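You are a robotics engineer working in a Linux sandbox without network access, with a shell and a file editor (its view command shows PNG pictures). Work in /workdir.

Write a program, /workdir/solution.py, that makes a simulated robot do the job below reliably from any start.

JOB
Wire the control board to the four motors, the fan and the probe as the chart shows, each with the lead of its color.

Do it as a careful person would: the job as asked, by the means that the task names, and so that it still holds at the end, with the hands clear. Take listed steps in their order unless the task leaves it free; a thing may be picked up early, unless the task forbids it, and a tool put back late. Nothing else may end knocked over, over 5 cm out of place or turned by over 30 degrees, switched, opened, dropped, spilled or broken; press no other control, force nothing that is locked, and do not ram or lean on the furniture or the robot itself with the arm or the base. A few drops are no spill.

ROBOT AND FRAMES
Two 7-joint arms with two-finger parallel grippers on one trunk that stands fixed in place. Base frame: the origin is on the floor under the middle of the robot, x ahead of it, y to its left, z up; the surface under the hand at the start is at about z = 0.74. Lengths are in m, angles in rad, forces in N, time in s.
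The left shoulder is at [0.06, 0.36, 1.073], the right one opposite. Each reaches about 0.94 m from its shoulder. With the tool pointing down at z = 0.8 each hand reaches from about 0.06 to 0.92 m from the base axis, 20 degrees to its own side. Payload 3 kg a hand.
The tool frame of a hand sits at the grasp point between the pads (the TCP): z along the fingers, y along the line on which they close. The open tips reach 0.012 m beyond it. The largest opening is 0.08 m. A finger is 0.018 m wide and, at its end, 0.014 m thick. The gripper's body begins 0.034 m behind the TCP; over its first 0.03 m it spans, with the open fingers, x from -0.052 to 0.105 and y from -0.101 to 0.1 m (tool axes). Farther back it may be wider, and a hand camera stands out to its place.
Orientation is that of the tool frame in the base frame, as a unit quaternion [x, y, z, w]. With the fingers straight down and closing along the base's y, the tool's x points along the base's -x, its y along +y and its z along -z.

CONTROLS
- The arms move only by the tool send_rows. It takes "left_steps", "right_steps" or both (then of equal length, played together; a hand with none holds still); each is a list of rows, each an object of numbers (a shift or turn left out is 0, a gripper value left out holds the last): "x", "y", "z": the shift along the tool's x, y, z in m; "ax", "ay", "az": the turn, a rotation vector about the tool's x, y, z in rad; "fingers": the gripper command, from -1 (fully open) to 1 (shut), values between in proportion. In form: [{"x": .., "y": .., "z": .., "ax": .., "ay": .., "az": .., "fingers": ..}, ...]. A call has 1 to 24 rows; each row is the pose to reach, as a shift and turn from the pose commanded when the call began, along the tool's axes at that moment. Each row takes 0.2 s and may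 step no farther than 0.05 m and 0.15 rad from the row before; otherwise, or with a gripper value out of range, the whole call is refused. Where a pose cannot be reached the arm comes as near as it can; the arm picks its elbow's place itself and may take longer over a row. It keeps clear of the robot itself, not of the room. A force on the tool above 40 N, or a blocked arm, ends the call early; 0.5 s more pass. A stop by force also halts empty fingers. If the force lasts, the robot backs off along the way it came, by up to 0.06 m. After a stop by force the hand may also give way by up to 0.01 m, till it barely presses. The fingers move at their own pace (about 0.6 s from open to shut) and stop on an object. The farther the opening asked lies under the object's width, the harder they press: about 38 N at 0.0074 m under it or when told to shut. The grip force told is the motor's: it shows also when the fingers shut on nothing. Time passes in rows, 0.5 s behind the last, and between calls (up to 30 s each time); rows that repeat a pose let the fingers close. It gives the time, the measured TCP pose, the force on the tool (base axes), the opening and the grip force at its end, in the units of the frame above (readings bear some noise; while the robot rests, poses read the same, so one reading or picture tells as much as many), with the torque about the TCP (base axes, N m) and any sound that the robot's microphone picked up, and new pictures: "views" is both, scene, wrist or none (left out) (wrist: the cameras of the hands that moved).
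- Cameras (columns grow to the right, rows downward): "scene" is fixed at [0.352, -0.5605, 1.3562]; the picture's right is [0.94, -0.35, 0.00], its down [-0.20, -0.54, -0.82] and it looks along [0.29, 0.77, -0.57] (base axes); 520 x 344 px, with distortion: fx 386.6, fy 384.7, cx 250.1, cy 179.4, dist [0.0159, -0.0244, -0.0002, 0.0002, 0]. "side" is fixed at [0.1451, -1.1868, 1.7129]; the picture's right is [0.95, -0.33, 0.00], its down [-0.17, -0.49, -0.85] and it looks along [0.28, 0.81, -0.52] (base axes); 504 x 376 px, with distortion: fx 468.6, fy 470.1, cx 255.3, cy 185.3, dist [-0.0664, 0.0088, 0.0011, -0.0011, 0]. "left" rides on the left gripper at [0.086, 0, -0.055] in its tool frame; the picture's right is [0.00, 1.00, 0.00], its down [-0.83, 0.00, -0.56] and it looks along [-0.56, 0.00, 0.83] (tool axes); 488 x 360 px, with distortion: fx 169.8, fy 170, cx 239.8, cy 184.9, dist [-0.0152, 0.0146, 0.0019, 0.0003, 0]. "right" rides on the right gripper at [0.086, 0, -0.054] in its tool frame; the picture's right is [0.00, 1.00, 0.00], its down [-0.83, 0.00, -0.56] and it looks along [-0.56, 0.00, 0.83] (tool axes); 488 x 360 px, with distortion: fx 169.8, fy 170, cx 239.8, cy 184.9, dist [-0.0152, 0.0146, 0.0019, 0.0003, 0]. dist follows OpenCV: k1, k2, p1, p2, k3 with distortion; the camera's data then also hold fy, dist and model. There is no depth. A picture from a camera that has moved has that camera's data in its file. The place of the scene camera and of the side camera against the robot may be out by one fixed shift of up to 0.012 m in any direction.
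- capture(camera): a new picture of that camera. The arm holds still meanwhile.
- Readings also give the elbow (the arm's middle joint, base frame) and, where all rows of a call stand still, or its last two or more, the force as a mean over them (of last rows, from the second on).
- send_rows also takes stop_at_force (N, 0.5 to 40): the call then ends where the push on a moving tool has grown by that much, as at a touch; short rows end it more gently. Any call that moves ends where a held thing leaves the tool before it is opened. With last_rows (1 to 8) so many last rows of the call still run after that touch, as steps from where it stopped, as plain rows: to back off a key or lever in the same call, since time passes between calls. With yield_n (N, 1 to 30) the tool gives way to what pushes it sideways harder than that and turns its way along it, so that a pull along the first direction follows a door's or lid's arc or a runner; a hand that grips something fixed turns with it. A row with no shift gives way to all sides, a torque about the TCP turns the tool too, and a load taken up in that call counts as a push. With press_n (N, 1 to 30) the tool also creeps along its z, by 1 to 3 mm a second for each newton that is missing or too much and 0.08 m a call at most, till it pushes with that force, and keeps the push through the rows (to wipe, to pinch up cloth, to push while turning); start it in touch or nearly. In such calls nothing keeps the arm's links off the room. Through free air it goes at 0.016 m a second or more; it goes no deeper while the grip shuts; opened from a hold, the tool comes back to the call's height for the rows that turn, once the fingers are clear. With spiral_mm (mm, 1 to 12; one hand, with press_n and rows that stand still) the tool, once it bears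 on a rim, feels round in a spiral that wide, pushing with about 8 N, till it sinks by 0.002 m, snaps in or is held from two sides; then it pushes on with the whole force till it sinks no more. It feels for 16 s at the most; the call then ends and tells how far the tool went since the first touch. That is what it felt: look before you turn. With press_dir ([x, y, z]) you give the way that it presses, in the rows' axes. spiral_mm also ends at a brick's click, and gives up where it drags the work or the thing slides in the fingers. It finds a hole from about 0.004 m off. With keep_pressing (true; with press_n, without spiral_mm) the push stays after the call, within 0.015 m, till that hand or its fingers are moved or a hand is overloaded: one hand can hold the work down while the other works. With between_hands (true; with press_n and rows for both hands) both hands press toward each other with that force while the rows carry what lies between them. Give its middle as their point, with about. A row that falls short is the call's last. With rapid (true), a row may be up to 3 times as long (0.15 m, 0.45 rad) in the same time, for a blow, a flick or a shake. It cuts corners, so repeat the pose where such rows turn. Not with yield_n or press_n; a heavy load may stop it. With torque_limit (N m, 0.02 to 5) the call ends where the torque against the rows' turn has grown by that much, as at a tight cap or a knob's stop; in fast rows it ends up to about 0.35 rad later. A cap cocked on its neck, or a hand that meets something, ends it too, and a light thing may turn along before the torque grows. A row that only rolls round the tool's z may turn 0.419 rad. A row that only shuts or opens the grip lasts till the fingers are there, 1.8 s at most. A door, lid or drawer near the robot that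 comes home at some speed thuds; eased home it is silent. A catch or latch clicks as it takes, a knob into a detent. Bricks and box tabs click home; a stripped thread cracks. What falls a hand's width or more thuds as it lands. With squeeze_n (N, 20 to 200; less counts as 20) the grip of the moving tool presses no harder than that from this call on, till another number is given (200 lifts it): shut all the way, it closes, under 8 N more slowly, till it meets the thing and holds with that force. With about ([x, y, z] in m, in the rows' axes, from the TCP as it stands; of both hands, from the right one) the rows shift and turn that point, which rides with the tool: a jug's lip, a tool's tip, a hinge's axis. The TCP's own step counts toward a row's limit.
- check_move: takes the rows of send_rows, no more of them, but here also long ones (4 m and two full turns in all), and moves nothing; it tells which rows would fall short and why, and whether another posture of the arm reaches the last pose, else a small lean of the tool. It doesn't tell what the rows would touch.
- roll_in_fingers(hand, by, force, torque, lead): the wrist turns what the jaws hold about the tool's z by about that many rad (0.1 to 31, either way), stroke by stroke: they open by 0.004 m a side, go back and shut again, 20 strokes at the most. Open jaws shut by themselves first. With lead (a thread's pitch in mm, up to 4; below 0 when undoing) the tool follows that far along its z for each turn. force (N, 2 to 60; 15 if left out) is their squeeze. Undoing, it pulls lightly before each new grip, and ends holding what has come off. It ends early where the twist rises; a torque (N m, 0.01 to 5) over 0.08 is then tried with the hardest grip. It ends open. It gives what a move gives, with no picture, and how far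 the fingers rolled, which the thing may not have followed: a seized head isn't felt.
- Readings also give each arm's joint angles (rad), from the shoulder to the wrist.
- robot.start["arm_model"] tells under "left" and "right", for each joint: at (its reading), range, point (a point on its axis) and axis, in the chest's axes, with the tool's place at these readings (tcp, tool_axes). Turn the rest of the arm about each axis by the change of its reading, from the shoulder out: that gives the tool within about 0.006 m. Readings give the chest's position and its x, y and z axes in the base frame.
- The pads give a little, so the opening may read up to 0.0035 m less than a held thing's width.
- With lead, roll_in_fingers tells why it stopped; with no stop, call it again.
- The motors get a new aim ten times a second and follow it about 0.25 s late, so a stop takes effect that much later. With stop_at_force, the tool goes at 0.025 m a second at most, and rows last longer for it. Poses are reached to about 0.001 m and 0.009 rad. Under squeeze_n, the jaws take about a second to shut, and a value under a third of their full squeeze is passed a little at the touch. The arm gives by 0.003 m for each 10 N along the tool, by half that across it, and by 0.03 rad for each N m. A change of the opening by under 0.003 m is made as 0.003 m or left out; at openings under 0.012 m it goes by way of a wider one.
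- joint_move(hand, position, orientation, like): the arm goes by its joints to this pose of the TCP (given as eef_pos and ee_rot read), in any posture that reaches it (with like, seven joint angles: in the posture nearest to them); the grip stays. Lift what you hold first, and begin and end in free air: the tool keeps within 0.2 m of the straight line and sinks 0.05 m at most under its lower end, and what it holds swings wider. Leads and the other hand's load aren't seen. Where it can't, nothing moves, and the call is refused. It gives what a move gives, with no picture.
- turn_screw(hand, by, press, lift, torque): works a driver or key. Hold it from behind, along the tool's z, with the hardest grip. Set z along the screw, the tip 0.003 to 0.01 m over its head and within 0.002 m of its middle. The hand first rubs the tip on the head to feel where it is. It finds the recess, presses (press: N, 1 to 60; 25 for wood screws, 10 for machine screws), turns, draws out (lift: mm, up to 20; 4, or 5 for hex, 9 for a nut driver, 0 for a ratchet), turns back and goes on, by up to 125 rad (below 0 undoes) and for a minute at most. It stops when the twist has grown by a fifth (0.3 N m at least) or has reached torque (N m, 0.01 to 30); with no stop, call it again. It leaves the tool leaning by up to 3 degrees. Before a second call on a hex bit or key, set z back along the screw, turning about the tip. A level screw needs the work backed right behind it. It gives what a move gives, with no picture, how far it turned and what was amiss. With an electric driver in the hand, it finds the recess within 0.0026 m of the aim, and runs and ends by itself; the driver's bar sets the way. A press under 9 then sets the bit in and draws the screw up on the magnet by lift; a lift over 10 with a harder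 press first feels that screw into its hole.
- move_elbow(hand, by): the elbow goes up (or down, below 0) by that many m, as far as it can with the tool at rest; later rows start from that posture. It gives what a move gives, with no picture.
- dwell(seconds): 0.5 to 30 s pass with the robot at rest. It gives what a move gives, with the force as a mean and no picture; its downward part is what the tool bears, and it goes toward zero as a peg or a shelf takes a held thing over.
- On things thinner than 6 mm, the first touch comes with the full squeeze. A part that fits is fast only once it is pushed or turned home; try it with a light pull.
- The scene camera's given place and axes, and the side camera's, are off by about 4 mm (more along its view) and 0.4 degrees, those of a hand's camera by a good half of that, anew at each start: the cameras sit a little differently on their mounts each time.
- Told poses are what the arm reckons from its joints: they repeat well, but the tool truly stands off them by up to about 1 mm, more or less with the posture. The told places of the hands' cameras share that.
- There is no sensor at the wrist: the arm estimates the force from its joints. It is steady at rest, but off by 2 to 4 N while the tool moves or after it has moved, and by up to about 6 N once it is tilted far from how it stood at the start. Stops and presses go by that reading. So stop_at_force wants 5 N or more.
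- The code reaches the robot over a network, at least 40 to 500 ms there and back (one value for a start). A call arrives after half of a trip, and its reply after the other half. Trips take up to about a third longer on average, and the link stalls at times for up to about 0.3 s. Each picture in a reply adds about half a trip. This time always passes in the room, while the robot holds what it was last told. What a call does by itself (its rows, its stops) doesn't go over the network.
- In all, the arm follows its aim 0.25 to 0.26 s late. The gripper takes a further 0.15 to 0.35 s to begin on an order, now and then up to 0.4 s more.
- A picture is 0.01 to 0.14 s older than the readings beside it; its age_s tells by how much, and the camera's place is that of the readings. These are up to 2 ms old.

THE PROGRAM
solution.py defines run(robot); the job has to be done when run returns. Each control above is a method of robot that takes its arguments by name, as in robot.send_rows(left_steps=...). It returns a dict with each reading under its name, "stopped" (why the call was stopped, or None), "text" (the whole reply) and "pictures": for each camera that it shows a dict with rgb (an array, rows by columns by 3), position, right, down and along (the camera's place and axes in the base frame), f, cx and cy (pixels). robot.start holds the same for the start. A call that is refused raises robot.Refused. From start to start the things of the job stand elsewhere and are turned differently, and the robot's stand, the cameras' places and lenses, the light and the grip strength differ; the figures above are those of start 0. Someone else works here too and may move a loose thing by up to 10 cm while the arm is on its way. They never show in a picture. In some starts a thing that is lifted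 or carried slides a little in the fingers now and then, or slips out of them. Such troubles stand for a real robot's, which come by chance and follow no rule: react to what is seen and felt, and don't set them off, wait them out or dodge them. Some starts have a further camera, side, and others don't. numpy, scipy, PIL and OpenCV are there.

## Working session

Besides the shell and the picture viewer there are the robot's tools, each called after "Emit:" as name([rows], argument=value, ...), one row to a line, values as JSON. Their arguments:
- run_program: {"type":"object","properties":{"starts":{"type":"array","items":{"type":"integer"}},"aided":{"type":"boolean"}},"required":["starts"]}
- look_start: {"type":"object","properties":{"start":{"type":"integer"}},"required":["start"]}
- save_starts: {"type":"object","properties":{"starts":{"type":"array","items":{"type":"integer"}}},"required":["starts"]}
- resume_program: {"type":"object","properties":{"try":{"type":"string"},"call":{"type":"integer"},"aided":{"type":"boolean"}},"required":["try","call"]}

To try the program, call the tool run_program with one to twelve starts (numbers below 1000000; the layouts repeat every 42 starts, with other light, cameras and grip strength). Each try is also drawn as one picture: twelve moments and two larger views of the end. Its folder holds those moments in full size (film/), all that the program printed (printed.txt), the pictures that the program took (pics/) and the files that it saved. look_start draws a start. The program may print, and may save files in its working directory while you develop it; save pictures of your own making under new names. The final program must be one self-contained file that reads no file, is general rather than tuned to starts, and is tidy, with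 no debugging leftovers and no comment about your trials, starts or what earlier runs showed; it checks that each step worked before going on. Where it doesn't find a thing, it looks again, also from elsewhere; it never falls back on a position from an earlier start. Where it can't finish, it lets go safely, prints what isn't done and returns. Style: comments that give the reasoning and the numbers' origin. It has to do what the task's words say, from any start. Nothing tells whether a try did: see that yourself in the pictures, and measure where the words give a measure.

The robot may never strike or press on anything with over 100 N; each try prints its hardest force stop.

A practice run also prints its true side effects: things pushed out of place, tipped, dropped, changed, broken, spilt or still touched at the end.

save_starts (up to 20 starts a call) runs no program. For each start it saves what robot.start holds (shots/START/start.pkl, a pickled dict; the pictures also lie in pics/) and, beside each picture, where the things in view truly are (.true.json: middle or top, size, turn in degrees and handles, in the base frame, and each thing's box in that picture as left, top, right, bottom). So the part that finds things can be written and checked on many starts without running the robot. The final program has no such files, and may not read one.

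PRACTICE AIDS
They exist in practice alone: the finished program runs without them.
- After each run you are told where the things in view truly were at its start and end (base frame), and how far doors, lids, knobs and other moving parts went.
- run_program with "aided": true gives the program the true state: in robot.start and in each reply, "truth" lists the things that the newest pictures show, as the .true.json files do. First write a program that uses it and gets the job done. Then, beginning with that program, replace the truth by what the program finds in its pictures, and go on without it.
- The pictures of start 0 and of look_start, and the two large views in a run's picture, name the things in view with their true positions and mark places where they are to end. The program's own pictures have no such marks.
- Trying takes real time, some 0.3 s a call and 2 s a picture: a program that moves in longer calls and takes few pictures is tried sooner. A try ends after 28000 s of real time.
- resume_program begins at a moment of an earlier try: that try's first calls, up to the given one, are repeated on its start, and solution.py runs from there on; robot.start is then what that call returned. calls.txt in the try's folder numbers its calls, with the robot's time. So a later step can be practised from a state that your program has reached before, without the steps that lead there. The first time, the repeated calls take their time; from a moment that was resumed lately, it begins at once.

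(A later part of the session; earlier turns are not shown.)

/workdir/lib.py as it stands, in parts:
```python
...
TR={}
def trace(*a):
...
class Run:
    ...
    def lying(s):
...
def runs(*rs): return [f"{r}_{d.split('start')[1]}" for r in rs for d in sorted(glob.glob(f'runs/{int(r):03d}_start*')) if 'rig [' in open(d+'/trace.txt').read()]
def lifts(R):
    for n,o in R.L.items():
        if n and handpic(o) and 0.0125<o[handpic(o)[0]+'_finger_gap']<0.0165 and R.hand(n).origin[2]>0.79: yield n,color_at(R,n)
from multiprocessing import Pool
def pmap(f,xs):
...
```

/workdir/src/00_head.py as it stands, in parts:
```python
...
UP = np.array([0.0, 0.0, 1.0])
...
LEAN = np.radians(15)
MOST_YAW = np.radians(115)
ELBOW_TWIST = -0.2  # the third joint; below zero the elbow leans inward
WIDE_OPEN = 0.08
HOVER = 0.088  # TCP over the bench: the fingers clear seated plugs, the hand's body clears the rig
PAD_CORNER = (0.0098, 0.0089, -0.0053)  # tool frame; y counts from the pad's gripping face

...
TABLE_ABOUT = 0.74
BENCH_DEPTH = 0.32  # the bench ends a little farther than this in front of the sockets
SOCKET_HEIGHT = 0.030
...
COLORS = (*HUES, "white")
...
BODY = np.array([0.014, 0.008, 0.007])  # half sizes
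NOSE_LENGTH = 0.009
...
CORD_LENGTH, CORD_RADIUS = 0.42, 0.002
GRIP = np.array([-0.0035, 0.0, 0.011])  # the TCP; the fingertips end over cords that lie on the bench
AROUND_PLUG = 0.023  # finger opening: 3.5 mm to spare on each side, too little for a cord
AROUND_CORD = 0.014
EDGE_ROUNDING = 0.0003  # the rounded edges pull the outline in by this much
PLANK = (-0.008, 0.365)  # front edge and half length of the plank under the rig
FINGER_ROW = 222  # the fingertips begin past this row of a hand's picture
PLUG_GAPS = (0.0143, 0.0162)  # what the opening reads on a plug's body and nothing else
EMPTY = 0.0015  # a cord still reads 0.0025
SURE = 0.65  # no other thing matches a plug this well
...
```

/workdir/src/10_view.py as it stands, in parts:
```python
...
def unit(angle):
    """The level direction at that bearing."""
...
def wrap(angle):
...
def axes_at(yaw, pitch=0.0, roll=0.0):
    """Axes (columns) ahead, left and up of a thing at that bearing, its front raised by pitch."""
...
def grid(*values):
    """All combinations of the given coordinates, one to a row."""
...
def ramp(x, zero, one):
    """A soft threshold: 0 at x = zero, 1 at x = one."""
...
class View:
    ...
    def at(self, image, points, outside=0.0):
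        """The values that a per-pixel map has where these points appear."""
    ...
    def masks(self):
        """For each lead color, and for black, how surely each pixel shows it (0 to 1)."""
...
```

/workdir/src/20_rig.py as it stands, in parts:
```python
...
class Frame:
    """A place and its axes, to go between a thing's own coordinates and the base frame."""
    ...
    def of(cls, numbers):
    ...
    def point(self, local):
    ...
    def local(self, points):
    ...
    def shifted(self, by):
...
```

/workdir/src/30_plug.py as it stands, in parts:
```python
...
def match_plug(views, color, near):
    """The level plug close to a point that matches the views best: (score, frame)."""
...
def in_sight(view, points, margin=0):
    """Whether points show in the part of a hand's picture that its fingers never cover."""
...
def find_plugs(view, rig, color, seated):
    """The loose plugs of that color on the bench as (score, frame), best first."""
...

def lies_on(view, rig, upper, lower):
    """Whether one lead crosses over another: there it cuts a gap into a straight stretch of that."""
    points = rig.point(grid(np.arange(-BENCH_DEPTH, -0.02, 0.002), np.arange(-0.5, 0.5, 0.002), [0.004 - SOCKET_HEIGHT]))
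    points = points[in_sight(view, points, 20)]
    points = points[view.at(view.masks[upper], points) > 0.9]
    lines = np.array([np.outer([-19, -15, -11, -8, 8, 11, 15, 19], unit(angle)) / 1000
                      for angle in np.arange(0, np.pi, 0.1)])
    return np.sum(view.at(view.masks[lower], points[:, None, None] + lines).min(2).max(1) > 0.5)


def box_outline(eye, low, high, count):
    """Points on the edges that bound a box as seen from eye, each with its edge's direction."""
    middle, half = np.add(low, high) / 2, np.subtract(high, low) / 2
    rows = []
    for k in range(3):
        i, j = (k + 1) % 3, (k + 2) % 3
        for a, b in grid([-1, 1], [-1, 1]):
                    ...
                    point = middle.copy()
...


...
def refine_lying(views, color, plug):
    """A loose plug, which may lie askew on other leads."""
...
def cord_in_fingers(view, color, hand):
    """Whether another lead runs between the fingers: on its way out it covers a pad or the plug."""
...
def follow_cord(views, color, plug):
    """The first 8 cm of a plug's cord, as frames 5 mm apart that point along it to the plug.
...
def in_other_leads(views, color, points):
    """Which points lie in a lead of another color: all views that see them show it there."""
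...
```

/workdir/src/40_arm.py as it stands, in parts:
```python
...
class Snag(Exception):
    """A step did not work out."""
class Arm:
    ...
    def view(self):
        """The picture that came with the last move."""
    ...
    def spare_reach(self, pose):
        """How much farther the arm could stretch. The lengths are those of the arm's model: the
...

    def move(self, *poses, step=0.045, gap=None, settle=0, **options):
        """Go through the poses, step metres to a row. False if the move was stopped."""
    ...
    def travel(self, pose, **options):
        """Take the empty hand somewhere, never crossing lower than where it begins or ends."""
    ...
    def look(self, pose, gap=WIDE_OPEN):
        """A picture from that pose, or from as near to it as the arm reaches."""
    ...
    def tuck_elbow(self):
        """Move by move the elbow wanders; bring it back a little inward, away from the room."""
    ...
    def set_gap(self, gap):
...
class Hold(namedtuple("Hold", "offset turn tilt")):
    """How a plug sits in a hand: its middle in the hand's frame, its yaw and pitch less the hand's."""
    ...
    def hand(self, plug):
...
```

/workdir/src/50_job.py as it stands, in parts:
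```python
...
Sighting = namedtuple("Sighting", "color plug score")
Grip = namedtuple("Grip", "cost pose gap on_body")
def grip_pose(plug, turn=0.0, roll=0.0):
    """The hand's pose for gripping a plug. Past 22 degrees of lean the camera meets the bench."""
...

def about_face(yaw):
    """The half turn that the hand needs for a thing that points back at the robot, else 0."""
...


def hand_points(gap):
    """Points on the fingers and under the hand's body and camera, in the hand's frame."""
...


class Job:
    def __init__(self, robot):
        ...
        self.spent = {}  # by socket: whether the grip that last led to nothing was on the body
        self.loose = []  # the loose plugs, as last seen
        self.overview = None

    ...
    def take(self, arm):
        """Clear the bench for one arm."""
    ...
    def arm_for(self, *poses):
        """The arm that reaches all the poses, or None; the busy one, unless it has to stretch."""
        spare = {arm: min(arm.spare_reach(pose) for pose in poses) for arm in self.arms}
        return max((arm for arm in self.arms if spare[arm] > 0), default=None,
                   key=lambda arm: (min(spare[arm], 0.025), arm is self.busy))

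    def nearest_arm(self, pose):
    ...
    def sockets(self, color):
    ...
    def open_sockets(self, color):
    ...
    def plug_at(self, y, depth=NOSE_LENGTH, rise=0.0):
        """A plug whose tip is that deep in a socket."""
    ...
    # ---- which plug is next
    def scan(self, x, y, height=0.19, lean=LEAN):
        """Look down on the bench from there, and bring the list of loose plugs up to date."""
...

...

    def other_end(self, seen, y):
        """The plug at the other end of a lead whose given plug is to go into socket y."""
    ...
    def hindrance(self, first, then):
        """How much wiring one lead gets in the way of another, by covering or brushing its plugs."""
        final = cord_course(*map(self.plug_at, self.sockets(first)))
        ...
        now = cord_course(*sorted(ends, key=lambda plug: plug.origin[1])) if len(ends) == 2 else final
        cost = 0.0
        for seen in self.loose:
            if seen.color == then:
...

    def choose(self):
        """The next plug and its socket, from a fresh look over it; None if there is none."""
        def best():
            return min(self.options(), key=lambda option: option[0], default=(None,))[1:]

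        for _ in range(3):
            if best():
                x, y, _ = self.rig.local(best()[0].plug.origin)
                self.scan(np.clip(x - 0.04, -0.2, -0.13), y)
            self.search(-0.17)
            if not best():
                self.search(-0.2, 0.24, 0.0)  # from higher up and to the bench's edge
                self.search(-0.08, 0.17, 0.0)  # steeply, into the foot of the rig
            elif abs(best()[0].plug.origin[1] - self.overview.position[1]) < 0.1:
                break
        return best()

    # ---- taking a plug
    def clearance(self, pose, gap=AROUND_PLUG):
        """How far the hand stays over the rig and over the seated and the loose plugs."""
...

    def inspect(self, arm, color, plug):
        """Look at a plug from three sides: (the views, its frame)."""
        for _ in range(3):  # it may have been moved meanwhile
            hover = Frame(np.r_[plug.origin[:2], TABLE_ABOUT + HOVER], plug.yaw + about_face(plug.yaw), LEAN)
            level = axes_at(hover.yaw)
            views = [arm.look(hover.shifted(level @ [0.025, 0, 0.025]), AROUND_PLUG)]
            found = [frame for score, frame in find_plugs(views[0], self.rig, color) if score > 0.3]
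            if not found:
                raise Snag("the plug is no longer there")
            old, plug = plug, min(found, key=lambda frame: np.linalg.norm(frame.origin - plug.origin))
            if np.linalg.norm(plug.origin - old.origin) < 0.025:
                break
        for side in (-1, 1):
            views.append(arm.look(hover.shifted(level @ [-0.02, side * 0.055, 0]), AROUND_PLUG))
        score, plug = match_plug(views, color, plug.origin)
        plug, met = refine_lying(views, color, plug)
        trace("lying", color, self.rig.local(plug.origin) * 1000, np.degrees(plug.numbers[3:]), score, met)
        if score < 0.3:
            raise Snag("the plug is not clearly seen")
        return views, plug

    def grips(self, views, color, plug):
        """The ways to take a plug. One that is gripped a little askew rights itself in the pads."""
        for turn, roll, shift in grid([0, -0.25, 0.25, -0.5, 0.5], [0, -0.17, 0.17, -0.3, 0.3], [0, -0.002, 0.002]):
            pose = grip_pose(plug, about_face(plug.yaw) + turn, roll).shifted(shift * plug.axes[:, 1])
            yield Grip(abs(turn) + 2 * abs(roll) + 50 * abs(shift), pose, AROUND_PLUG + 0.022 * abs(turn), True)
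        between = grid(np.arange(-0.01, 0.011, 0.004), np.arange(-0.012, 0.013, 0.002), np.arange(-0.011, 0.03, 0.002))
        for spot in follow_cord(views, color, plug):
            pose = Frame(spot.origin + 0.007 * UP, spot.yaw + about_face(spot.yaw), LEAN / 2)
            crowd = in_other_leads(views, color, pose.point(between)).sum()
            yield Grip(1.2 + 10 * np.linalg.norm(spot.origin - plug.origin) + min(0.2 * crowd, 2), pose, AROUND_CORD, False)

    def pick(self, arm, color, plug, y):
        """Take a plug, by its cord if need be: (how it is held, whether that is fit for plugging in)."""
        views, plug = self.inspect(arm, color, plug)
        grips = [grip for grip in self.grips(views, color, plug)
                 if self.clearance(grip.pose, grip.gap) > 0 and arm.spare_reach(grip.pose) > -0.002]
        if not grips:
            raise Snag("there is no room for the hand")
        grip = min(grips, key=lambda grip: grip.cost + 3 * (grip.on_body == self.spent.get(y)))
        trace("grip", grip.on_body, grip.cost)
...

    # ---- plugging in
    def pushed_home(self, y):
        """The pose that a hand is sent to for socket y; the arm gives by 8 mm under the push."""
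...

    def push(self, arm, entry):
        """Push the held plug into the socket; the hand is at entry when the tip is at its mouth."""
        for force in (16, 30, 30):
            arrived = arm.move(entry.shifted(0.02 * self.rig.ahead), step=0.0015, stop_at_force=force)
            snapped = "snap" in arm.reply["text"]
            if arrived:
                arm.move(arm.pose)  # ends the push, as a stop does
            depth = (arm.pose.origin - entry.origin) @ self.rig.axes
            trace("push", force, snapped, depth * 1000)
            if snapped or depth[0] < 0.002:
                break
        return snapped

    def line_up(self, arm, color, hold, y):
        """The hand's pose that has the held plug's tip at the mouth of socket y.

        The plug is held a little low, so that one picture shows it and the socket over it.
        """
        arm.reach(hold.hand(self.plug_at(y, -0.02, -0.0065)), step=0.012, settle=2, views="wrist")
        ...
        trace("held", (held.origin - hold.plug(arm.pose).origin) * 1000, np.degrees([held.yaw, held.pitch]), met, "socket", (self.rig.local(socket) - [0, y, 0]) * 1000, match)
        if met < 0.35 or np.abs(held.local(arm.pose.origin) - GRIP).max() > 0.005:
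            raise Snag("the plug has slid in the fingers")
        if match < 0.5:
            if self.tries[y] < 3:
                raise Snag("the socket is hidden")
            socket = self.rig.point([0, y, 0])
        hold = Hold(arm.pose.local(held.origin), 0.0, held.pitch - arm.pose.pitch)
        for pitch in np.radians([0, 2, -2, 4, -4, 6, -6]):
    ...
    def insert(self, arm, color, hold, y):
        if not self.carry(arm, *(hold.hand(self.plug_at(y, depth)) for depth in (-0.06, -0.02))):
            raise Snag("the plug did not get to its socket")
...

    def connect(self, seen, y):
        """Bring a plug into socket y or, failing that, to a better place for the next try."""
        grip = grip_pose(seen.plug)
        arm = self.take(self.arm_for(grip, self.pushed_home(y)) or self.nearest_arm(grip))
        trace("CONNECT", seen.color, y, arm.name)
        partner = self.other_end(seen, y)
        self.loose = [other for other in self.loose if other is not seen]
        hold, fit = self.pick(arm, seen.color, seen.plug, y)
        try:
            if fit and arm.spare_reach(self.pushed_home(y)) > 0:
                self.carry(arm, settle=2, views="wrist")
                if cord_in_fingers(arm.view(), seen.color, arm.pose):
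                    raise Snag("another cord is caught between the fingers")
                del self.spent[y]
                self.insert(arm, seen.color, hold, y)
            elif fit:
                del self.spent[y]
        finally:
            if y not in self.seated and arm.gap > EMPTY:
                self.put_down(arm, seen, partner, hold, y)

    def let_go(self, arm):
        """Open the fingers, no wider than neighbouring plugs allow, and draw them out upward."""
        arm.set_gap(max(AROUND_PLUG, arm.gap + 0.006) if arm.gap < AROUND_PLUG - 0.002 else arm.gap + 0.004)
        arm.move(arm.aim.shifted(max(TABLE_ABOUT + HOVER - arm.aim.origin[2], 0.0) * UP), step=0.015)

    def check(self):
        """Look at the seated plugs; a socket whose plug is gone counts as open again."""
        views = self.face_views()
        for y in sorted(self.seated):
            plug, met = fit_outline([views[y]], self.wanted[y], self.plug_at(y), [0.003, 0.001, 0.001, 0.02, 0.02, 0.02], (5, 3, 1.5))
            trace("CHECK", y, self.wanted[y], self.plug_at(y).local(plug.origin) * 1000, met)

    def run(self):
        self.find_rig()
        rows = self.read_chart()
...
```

View /workdir/tmp/m.png

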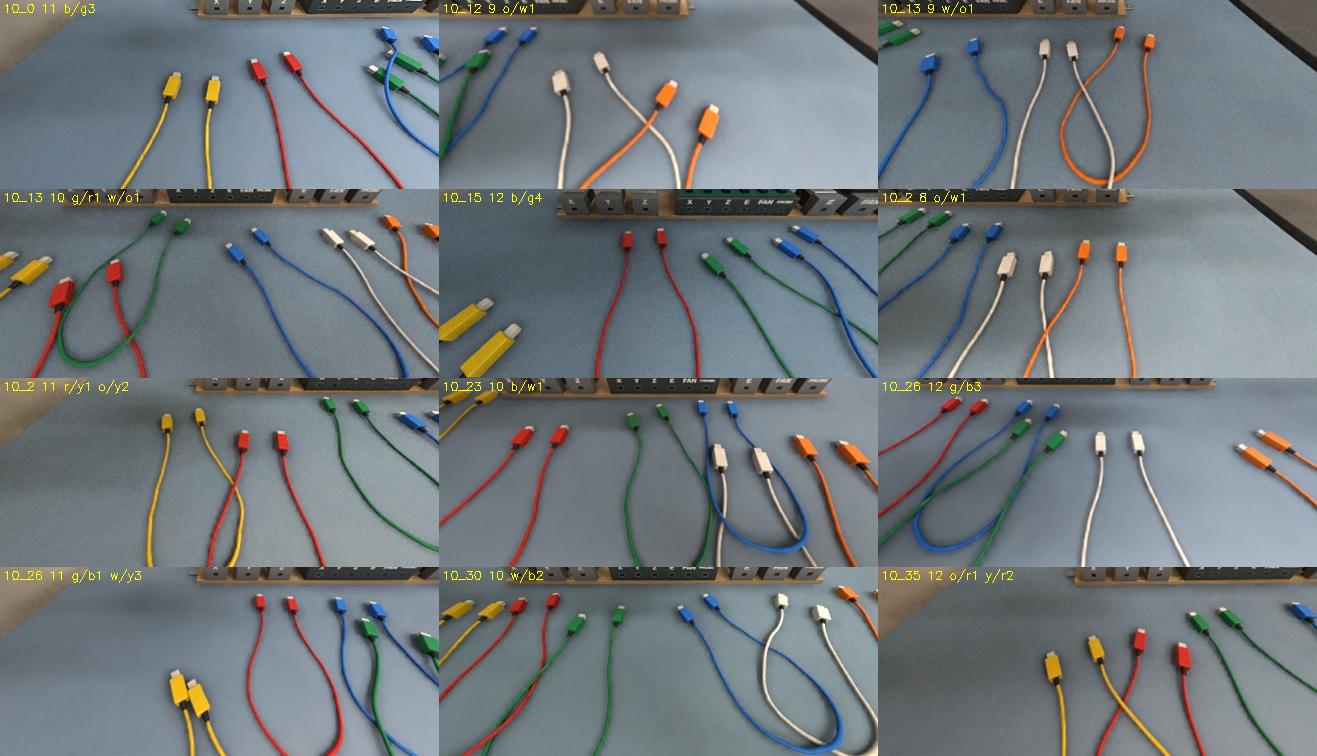

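```bash
cd /workdir; python - <<'E'
s=open('src/30_plug.py').read()
a=s.index('def lies_on'); b=s.index('def box_outline')
s=s[:a]+'''def crossings(view, rig, upper, lower):
    """How much shows one lead crossing over another, where it cuts a gap into a straight stretch."""
    points = rig.point(grid(np.arange(-BENCH_DEPTH, -0.02, 0.002), np.arange(-0.5, 0.5, 0.002),
                            [2 * CORD_RADIUS - SOCKET_HEIGHT]))
    points = points[in_sight(view, points, 20)]
    points = points[view.at(view.masks[upper], points) > 0.8]
    lines = np.array([np.outer(np.arange(0.006, 0.025, 0.003), unit(angle)) for angle in np.arange(0, np.pi, 0.1)])
    before, after = (view.at(view.masks[lower], points[:, None, None] + side * lines).mean(2) for side in (-1, 1))
    return np.sum(np.minimum(before, after).max(1) > 0.6)


'''+s[b:]
open('src/30_plug.py','w').write(s)
E
sed -i 's/lies_on/crossings/' t_top.py; python t_top.py; cat > t_occ.py <<'E'
from lib import *
TR['on']=0
between = grid(np.arange(-0.01, 0.011, 0.004), np.arange(-0.012, 0.013, 0.002), np.arange(-0.007, 0.03, 0.002))
def one(name):
    R=Run(name); out=[]
    for n,c,p in R.lying():
        V=[R.V(k) for k in (n-2,n-1,n)]
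        s,q=match_plug(V,c,p.origin)
        out.append((int(in_other_leads(V,c,grip_pose(p).point(between)).sum()),name,n,c[0],round(float(s),2),round(np.degrees(wrap(q.yaw-p.yaw)))))
    return out
rows=sorted(pmap(one,runs(10)),reverse=True); print(len(rows),[r[:4] for r in rows if r[0]]); print([r for r in rows if abs(r[-1])>10 or r[-2]<0.65])
E
python t_occ.py
```

```text
['10_0 8 b/g6', '10_0 10 b/g3', '10_0 11 b/g8', '10_12 9 o/w3', '10_12 11 g/b1', '10_13 9 w/o1', '10_13 10 g/r1 w/o3', '10_15 8 b/g2', '10_15 10 b/g4', '10_15 12 b/g6', '10_2 8 o/w2', '10_2 10 w/o1', '10_2 11 r/y1', '10_23 9 b/w1', '10_23 10 b/w2 w/o1', '10_26 8 w/o1', '10_26 10 g/b5', '10_26 11 g/b1 w/y5', '10_26 12 g/b5', '10_30 9 w/b2', '10_30 10 g/r3 w/b2', '10_35 12 o/r1 y/r2', '10_35 14 y/r1', '10_5 10 g/b4', '10_7 9 b/w6', '10_7 10 b/w1', '10_7 14 b/w3', '10_8 9 b/w3', '10_8 10 b/w1 w/r1', '10_8 14 b/w3'] 2.160421848297119
183 [(54, '10_13', 149, 'y'), (47, '10_23', 260, 'b'), (41, '10_13', 162, 'y'), (39, '10_0', 176, 'o'), (37, '10_23', 182, 'y'), (35, '10_7', 106, 'w'), (32, '10_7', 162, 'o'), (31, '10_2', 74, 'w'), (26, '10_5', 158, 'r'), (21, '10_2', 219, 'o'), (15, '10_23', 325, 'o'), (10, '10_23', 311, 'o'), (8, '10_26', 145, 'g'), (8, '10_12', 206, 'y'), (7, '10_7', 62, 'g'), (7, '10_35', 130, 'r'), (3, '10_35', 160, 'o'), (3, '10_30', 145, 'y'), (3, '10_26', 159, 'g'), (2, '10_5', 204, 'o'), (1, '10_23', 418, 'o'), (1, '10_0', 144, 'y')]
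[(37, '10_23', 182, 'y', 0.55, 2), (15, '10_23', 325, 'o', 0.53, 5), (10, '10_23', 311, 'o', 0.58, -177), (3, '10_35', 160, 'o', 0.78, -180), (1, '10_23', 418, 'o', 0.52, 5), (0, '10_26', 219, 'y', 0.59, -6), (0, '10_23', 464, 'o', 0.51, -175)]
```

```bash
cd /workdir
python - <<'E'
s=open('src/40_arm.py').read()
s=s.replace('''    def move(self, *poses''','''    def reaches(self, pose, spare=0.0):
        """Whether the arm gets there. Its last joint ends 119 degrees outward of the arm's line."""
        x, y, _ = pose.origin - self.shoulder
        twist = self.side * (pose.yaw - np.arctan2(y, x))
        return self.spare_reach(pose) > spare and twist < np.radians(105) and abs(pose.yaw) < np.radians(150)

    def move(self, *poses''')
open('src/40_arm.py','w').write(s)

s=open('src/00_head.py').read()
s=s.replace('MOST_YAW = np.radians(115)\n','')
s=s.replace('AROUND_CORD = 0.014','AROUND_CORD = 0.014\nSET_FREE = 0.04  # a plug that its cord swings round cannot jam in this opening')
s=s.replace('PLUG_GAPS = (0.0143, 0.0162)  # what the opening reads on a plug\'s body and nothing else','PLUG_GAPS = (0.0143, 0.0162)  # what the opening reads on a plug\'s body and nothing else\nON_SIDE_GAPS = (0.0123, 0.0143)  # the same across its height')
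open('src/00_head.py','w').write(s)

s=open('src/50_job.py').read()
def swap(a,b,new):
    global s
    i=s.index(a); j=s.index(b,i); s=s[:i]+new+s[j:]
swap('def about_face','def hand_points','''def turns_about(*angles):
    """No turn, and these angles either way."""
    return [0.0] + [side * angle for angle in angles for side in (-1, 1)]


''')
s=s.replace('''        self.loose = []  # the loose plugs, as last seen
''','''        self.on_side = set()  # the sockets whose plug was felt to lie on its side
        self.rolls = Counter()  # by socket: how often its plug was rolled over
        self.loose = []  # the loose plugs, as last seen
        self.on_top = Counter()  # by pair of colors: the signs that the first lies on the second
''')
s=s.replace('''for arm in self.arms if spare[arm] > 0), default=None,''','''for arm in self.arms if all(map(arm.reaches, poses))), default=None,''')
swap('    def scan(self','    def other_end','''    def find(self, view, color, least):
        """The loose plugs of a color that a view shows."""
        seated = [self.plug_at(y) for y in self.sockets(color) if y in self.seated]
        return [Sighting(color, plug, score) for score, plug in find_plugs(view, self.rig, color, seated)
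                if score > least]

    def scan(self, x, y, height=0.19, lean=LEAN):
        """Look down on the bench from there, and bring the list of loose plugs up to date."""
        view = self.overview = self.look(self.pose(x, y, height, lean))
        self.busy.tuck_elbow()
        loose, untouched = [], []
        for color in filter(self.open_sockets, COLORS):
            found = self.find(view, color, 0.4)
            if len(found) > 1 and len(self.open_sockets(color)) == 2:
                untouched.append(found[0])
            # A plug that is no longer seen may only be hidden; it is kept, but with less trust.
            found += [old._replace(score=old.score * (0.45 if in_sight(view, old.plug.origin, 40) else 1))
                      for old in self.loose if old.color == color
                      and all(np.linalg.norm(old.plug.origin - new.plug.origin) > 0.02 for new in found)]
            # Among plugs that are sure enough the fresh sightings stay in front.
            loose += sorted(found, key=lambda seen: -min(seen.score, SURE))[:len(self.open_sockets(color))]
        self.loose = loose
        for upper, lower in permutations(untouched, 2):
            if np.linalg.norm(upper.plug.origin - lower.plug.origin) < 0.3:
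                self.on_top[upper.color, lower.color] += crossings(view, self.rig, upper.color, lower.color)
        trace("scan", [(s.color, *np.r_[self.rig.local(s.plug.origin)[:2] * 1000, np.degrees(s.plug.yaw), s.score * 100].round().astype(int).tolist()) for s in loose], {k: int(v) for k, v in self.on_top.items() if v})

    def search(self, x, *station):
        """Scan along the bench till no plug is missing."""
        here = self.rig.local(self.busy.aim.origin)[1]
        for y in sorted((-0.3, 0.0, 0.3), key=lambda y: abs(y - here)):
            if sum(seen.score > 0.5 for seen in self.loose) < len(self.wanted) - len(self.seated):
                self.scan(x, y, *station)

''')
s=s.replace('''by covering or brushing its plugs."""''','''by dragging it along or by covering
        or brushing its plugs."""''')
s=s.replace('''        cost = 0.0
        for seen in self.loose:''','''        cost = 1.5 * (self.on_top[then, first] > self.on_top[first, then])
        for seen in self.loose:''')
swap('    def choose(self','    # ---- taking a plug','''    def choose(self):
        """The next plug and its socket, from a fresh look over it; None if there is none."""
        def best():
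            return min(self.options(), key=lambda option: option[0], default=(None,))[1:]

        for _ in range(3):
            if best():
                x, y, _ = self.rig.local(best()[0].plug.origin)
                self.scan(np.clip(x - 0.04, -0.2, -0.13), y)
            self.search(-0.17)
            if not best() or best()[0].score < 0.5:
                self.search(-0.2, 0.24, 0.0)  # from higher up and to the bench's edge
                self.search(-0.05, 0.15, 0.0)  # steeply, into the foot of the rig
            elif abs(best()[0].plug.origin[1] - self.overview.position[1]) < 0.1:
                break
        return best()

''')
swap('    def inspect(self','    # ---- plugging in','''    def inspect(self, arm, color, plug):
        """Look at a plug from three sides: (the views, its frame)."""
        for _ in range(3):  # it may have been moved meanwhile
            hover = Frame(np.r_[plug.origin[:2], TABLE_ABOUT + HOVER], np.clip(plug.yaw, -0.7, 0.7), LEAN)
            level = axes_at(hover.yaw)
            views = [arm.look(hover.shifted(level @ [0.02, 0, 0.025]), AROUND_PLUG)]
            found = [seen.plug for seen in self.find(views[0], color, 0.3)]
            if not found:
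                raise Snag("the plug is no longer there")
            old, plug = plug, min(found, key=lambda frame: np.linalg.norm(frame.origin - plug.origin))
            if np.linalg.norm(plug.origin - old.origin) < 0.025:
                break
        for side in (-1, 1):
            views.append(arm.look(hover.shifted(level @ [-0.02, side * 0.055, 0]), AROUND_PLUG))
        score, plug = match_plug(views, color, plug.origin)
        plug, met = refine_lying(views, color, plug)
        trace("lying", color, self.rig.local(plug.origin) * 1000, np.degrees(plug.numbers[3:]), score, met)
        if score < 0.3:
            raise Snag("the plug is not clearly seen")
        return views, plug

    def grips(self, views, color, plug, cord_roll):
        """The ways to take a plug. By the cord, or from the front, it can only be laid elsewhere."""
        between = grid(np.arange(-0.01, 0.011, 0.004), np.arange(-0.012, 0.013, 0.002), np.arange(-0.009, 0.03, 0.002))

        def crowding(pose):
            # A cord that runs right through the fingers fills 30 or more of these points.
            return 2.5 * ramp(in_other_leads(views, color, pose.point(between)).sum(), 5, 25)

        for about in (0.0, np.pi):
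            least = crowding(grip_pose(plug, about)) + 0.4 * about
            # A plug that is gripped a little askew rights itself between the pads.
            for turn, roll, shift in grid(turns_about(0.25, 0.5), turns_about(0.17, 0.3), turns_about(0.002)):
                pose = grip_pose(plug, about + turn, roll).shifted(shift * plug.axes[:, 1])
                yield Grip(least + abs(turn) + 2 * abs(roll) + 50 * abs(shift), pose, AROUND_PLUG + 0.022 * abs(turn), True)
        for spot in follow_cord(views, color, plug):
            height = max(spot.origin[2] + 0.008, TABLE_ABOUT + 0.0125 + 0.015 * abs(cord_roll))
            origin = np.r_[spot.origin[:2], height]
            least = 1.2 + 8 * np.linalg.norm(spot.origin - plug.origin) + crowding(Frame(origin, spot.yaw))
            for about, turn in grid([0, np.pi], turns_about(0.4)):
                pose = Frame(origin, spot.yaw + about + turn, LEAN / 2, cord_roll * np.cos(about))
                yield Grip(least + 0.1 * about + abs(turn), pose, AROUND_CORD + 0.02 * abs(turn), False)

    def pick(self, arm, color, plug, y, cord_roll):
        """Take a plug, by its cord if need be: (how it is held, whether that is fit for plugging in)."""
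        views, plug = self.inspect(arm, color, plug)
        grips = [grip for grip in self.grips(views, color, plug, cord_roll)
                 if arm.reaches(grip.pose, -0.002) and self.clearance(grip.pose, grip.gap) > 0]
        if not grips:
            raise Snag("there is no room for the hand")
        grip = min(grips, key=lambda grip: grip.cost + 3 * (grip.on_body == self.spent.get(y)))
        trace("grip", grip.on_body, grip.cost)
        self.spent[y] = grip.on_body
        arm.travel(grip.pose.shifted((TABLE_ABOUT + HOVER - grip.pose.origin[2]) * UP), gap=grip.gap)
        self.lower(arm, grip.pose)
        if arm.pose.origin[2] > grip.pose.origin[2] + 0.006:
            raise Snag("the fingers came down on something")
        arm.set_gap(0.0)
        trace("gap", arm.gap)
        if arm.gap < EMPTY:
            raise Snag("the fingers shut on nothing")
        if grip.on_body and ON_SIDE_GAPS[0] < arm.gap < ON_SIDE_GAPS[1] and not cord_roll:
            self.on_side.add(y)
            raise Snag("the plug lies on its side")
        square = grip.on_body and PLUG_GAPS[0] < arm.gap < PLUG_GAPS[1]
        offset, turn = arm.aim.local(plug.origin), plug.yaw - grip.pose.yaw
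        if square and abs(turn) < np.pi / 2:
            return Hold(offset * [1, 0, 1], 0.0, plug.pitch - grip.pose.pitch), True
        return Hold(offset, turn, -grip.pose.pitch), False

    @staticmethod
    def lower(arm, pose):
        """Go down to a pose near the bench, the last 3 mm slowly enough for a soft touch."""
        arm.move(*(pose.shifted(rise * UP) for rise in np.linspace(0.003, 0, 5)), step=0.005, stop_at_force=8)

    def carry(self, arm, height, *poses, **options):
        """Take what is held, that high over the bench, to above the poses; a cord that holds stops it."""
        way = [pose.shifted((TABLE_ABOUT + height - pose.origin[2]) * UP) for pose in (arm.aim, *poses)]
        return arm.move(*way, step=0.01, stop_at_force=12, **options)

    def bare_spot(self, arm, seen, partner, hold, y):
        """The hand's pose that lays the held plug where some arm can take it on to socket y."""
        view = self.overview
        leads = np.max([view.masks[name] for name in COLORS if name != seen.color], axis=0)
        patch = grid(np.arange(-0.033, 0.03, 0.003), np.arange(-0.036, 0.037, 0.002), [0])
        weights = np.exp(-0.5 * (patch[:, 1] / 0.016) ** 2)
        held = hold.plug(arm.aim)
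        far_end = self.rig.local(partner.origin)
        side = np.sign(y - np.mean(self.sockets(seen.color)))
        # Its cord would swing the plug back if it were turned far from how it lay.
        yaws = sorted(np.arange(-2.4, 2.5, 0.3), key=lambda yaw: abs(yaw - np.clip(seen.plug.yaw, -0.6, 0.6)))
        options = []
        for spot in grid(np.arange(-0.22, -0.07, 0.02), np.arange(-0.42, 0.43, 0.01), [BODY[2] - SOCKET_HEIGHT]):
            plugs = (Frame(self.rig.point(spot), yaw) for yaw in yaws)
            plug = next((plug for plug in plugs if arm.reaches(hold.hand(plug))), None)
            if plug is None:
                continue
            pose = hold.hand(plug)
            pose = Frame(np.r_[pose.origin[:2], plug.origin[2] + GRIP[2]], pose.yaw, min(pose.pitch, LEAN))
            points, way = plug.point(patch), (plug.origin - held.origin) * [1, 1, 0]
            # Wired cords leave their sleeves at socket height and meet the bench 0.1 m farther on.
            raised = points + np.outer(ramp(self.rig.local(points)[:, 0], -0.14, -0.04) * SOCKET_HEIGHT - 0.005, UP)
            crowd = np.where(in_sight(view, points), np.maximum(view.at(leads, points), view.at(leads, raised)), 0.06)
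            onward = self.arm_for(grip_pose(plug).shifted([0.02, 0, 0]), self.pushed_home(y))
            cost = (7 * np.average(crowd, weights=weights) + 5 * (self.clearance(pose, SET_FREE) < 0)
                    + 2 * np.linalg.norm(way) + np.hypot(spot[0] + 0.14, spot[1] - y) + 0.2 * abs(plug.yaw - yaws[0])
                    + 3 * max(-way @ held.ahead, 0)  # a cord that is pushed back buckles
                    + (side * (spot - far_end)[1] < 0.04) + (np.linalg.norm(spot - far_end) > CORD_LENGTH - 0.06)
                    + 2 * (onward is None))
            options.append((cost, pose))
        cost, pose = min(options, key=lambda option: option[0])
        trace("put", self.rig.local(pose.origin) * 1000, np.degrees(pose.yaw), cost)
        return pose

    def put_down(self, arm, pose, roll):
        """Lay what is held down at a pose of the hand, rolled by that much as it is let go."""
        origin = arm.aim
        # Low over the bench the cord slides along; higher up it would fold under the plug.
        way = [Frame.of(x) for x in np.linspace(origin.numbers, pose.numbers, 20)]
        height = next((height for height in (0.04, 0.052) if all(
            self.clearance(step.shifted((TABLE_ABOUT + height - 0.008 - step.origin[2]) * UP), arm.gap) > 0
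            for step in way)), CARRY_HEIGHT)
        arrived = self.carry(arm, height, pose)
        # The hand's body reaches 0.1 m to each side, so a rolled hand has to stay higher.
        self.lower(arm, Frame(np.r_[arm.aim.origin[:2], pose.origin[2] + 0.04 * abs(roll)], arm.aim.yaw, pose.pitch, roll))
        arm.set_gap(SET_FREE if arrived else AROUND_PLUG)
        # A cord that was taken along may hang on a pad; it drops off where it came from.
        self.carry(arm, CARRY_HEIGHT, origin)
        arm.move(arm.aim.shifted((HOVER - CARRY_HEIGHT) * UP))
        arm.move(arm.aim, gap=WIDE_OPEN, settle=1, views="wrist")

''')
swap('    def push(self','    def line_up','''    def push(self, arm, entry):
        """Push the held plug home; the hand is at entry when the tip is at the socket's mouth.

        A light push comes first, and the firm ones follow only if the tip has found the opening.
        """
        snapped = False
        for force in (16, 30, 30):
            arrived = arm.move(entry.shifted(0.02 * self.rig.ahead), step=0.0015, stop_at_force=force)
            snapped |= "snap" in arm.reply["text"]
            if arrived:
                arm.move(arm.pose)  # ends the push, as a stop does
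            depth = (arm.pose.origin - entry.origin) @ self.rig.ahead
            trace("push", force, snapped, (arm.pose.origin - entry.origin) * 1000)
            if depth < 0.001 or snapped and depth > NOSE_LENGTH:
                break
        return snapped

''')
s=s.replace('''        if met < 0.35 or np.abs(held.local(arm.pose.origin) - GRIP).max() > 0.005:''','''        if met < 0.45 or np.any(np.abs(held.local(arm.pose.origin) - GRIP - [-0.002, 0, 0]) > [0.007, 0.003, 0.006]):''')
s=s.replace('''        if match < 0.5:
            if self.tries[y] < 3:
                raise Snag("the socket is hidden")
            socket = self.rig.point([0, y, 0])
''','''        if match < 0.3 + 80 * np.linalg.norm(self.rig.local(socket) - [0, y, 0]):
            socket = self.rig.point([0, y, 0])  # a poor match counts only where the socket should be
''')
s=s.replace('self.carry(arm, *(hold.hand','self.carry(arm, CARRY_HEIGHT, *(hold.hand')
swap('    def connect(self','    def check(self','''    def connect(self, seen, y):
        """Bring a plug into socket y or, failing that, to a better place for the next try."""
        grip = grip_pose(seen.plug, -np.clip(seen.plug.yaw, -0.25, 0.25))
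        arm = self.take(self.arm_for(grip, self.pushed_home(y)) or self.arm_for(grip) or self.nearest_arm(grip))
        trace("CONNECT", seen.color, y, arm.name)
        partner = self.other_end(seen, y)
        self.loose = [other for other in self.loose if other is not seen]
        roll = 0.0
        if y in self.on_side:
            # Such a plug tips over at 41 degrees. Its cord is pinched with the hand rolled one way
            # and let go rolled the other way; which way undoes the twist is found by trying.
            self.on_side.remove(y)
            self.rolls[y] += 1
            roll = 0.65 * (-1) ** self.rolls[y]
        hold, fit = self.pick(arm, seen.color, seen.plug, y, -roll / 2)
        try:
            if fit and arm.reaches(self.pushed_home(y)):
                self.carry(arm, CARRY_HEIGHT, settle=2, views="wrist")
                if cord_in_fingers(arm.view(), seen.color, arm.pose):
                    raise Snag("another cord is caught between the fingers")
                del self.spent[y]
                self.insert(arm, seen.color, hold, y)
            elif fit or not self.spent[y]:
                del self.spent[y]
        finally:
            if y not in self.seated and arm.gap > EMPTY:
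                self.put_down(arm, self.bare_spot(arm, seen, partner, hold, y), roll)

    def let_go(self, arm):
        """Open the fingers as far as there is room, and draw them out upward."""
        if arm.gap < SET_FREE + 0.002:
            arm.set_gap(SET_FREE if self.clearance(arm.aim, SET_FREE) > 0 else max(AROUND_PLUG, arm.gap))
        arm.move(arm.aim.shifted(max(TABLE_ABOUT + HOVER - arm.aim.origin[2], 0.0) * UP), step=0.015)

''')
open('src/50_job.py','w').write(s)
s=open('src/00_head.py').read()
s=s.replace('PAD_CORNER =','CARRY_HEIGHT = 0.066  # a held plug clears the seated ones by 10 mm\nPAD_CORNER =',1)
open('src/00_head.py','w').write(s)
E
grep -n "self.spent\|tries\[y\]" src/50_job.py; grep -h CHECK runs/010_start{0,23}/trace.txt | cut -c7-70 | paste - - ; cat runs/010*/trace.txt | grep CHECK | awk '{print $NF}' | sort -n | head -12 | tr '\n' ' '
```

```text
37:        self.spent = {}  # by socket: whether the grip that last led to nothing was on the body
187:                cost += 1.5 * max(self.tries[y] - 2, 0) + 4 * ramp(seen.score, 0.5, 0.4)
194:                    cost += 2 + 0.5 * (self.tries[y] == 0)
198:                if self.tries[y] < MOST_TRIES:
283:        grip = min(grips, key=lambda grip: grip.cost + 3 * (grip.on_body == self.spent.get(y)))
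285:        self.spent[y] = grip.on_body
439:                del self.spent[y]
441:            elif fit or not self.spent[y]:
442:                del self.spent[y]
469:            self.tries[y] += 1
CHECK -0.32 white [ 0.4 -0.1 -0.9] 0.78	CHECK -0.24 orange [-0.3 -0.2  0.7] 1.0
CHECK -0.09 white [-0.  -0.2 -0.1] 0.76	CHECK -0.054 orange [ 1.2 -0.7 -0.5] 0.93
CHECK -0.018 blue [-0.3 -0.1 -0. ] 0.94	CHECK 0.018 green [-2.7  0.8  0.3] 0.97
CHECK 0.054 yellow [ 1.2  0.4 -0.4] 1.0	CHECK 0.09 red [0.8 0.4 0.2] 0.7
CHECK 0.17 green [ 1.2 -0.8 -0.9] 0.93	CHECK 0.24 yellow [-0.6 -0.2  0.6] 1.0
CHECK 0.32 red [ 1.3  0.4 -0.8] 1.0	CHECK -0.32 white [-0.5 -0.  -1.5] 0.84
CHECK -0.24 orange [-1.4 -0.1 -0.4] 1.0	CHECK -0.09 white [-0.1 -0.5  0.3] 0.73
CHECK -0.018 blue [ 1.3 -1.4  0. ] 0.97	CHECK 0.018 green [ 1.2 -0.6  0. ] 0.91
CHECK 0.054 yellow [ 0.2 -0.6  0.6] 1.0	CHECK 0.09 red [ 0.8  0.2 -0.4] 0.97
CHECK 0.17 green [ 1.3 -0.8 -0.8] 0.77	CHECK 0.32 red [-0.2  0.5  0.2] 1.0
0.56 0.61 0.64 0.67 0.7 0.7 0.7 0.7 0.73 0.73 0.75 0.76 
```

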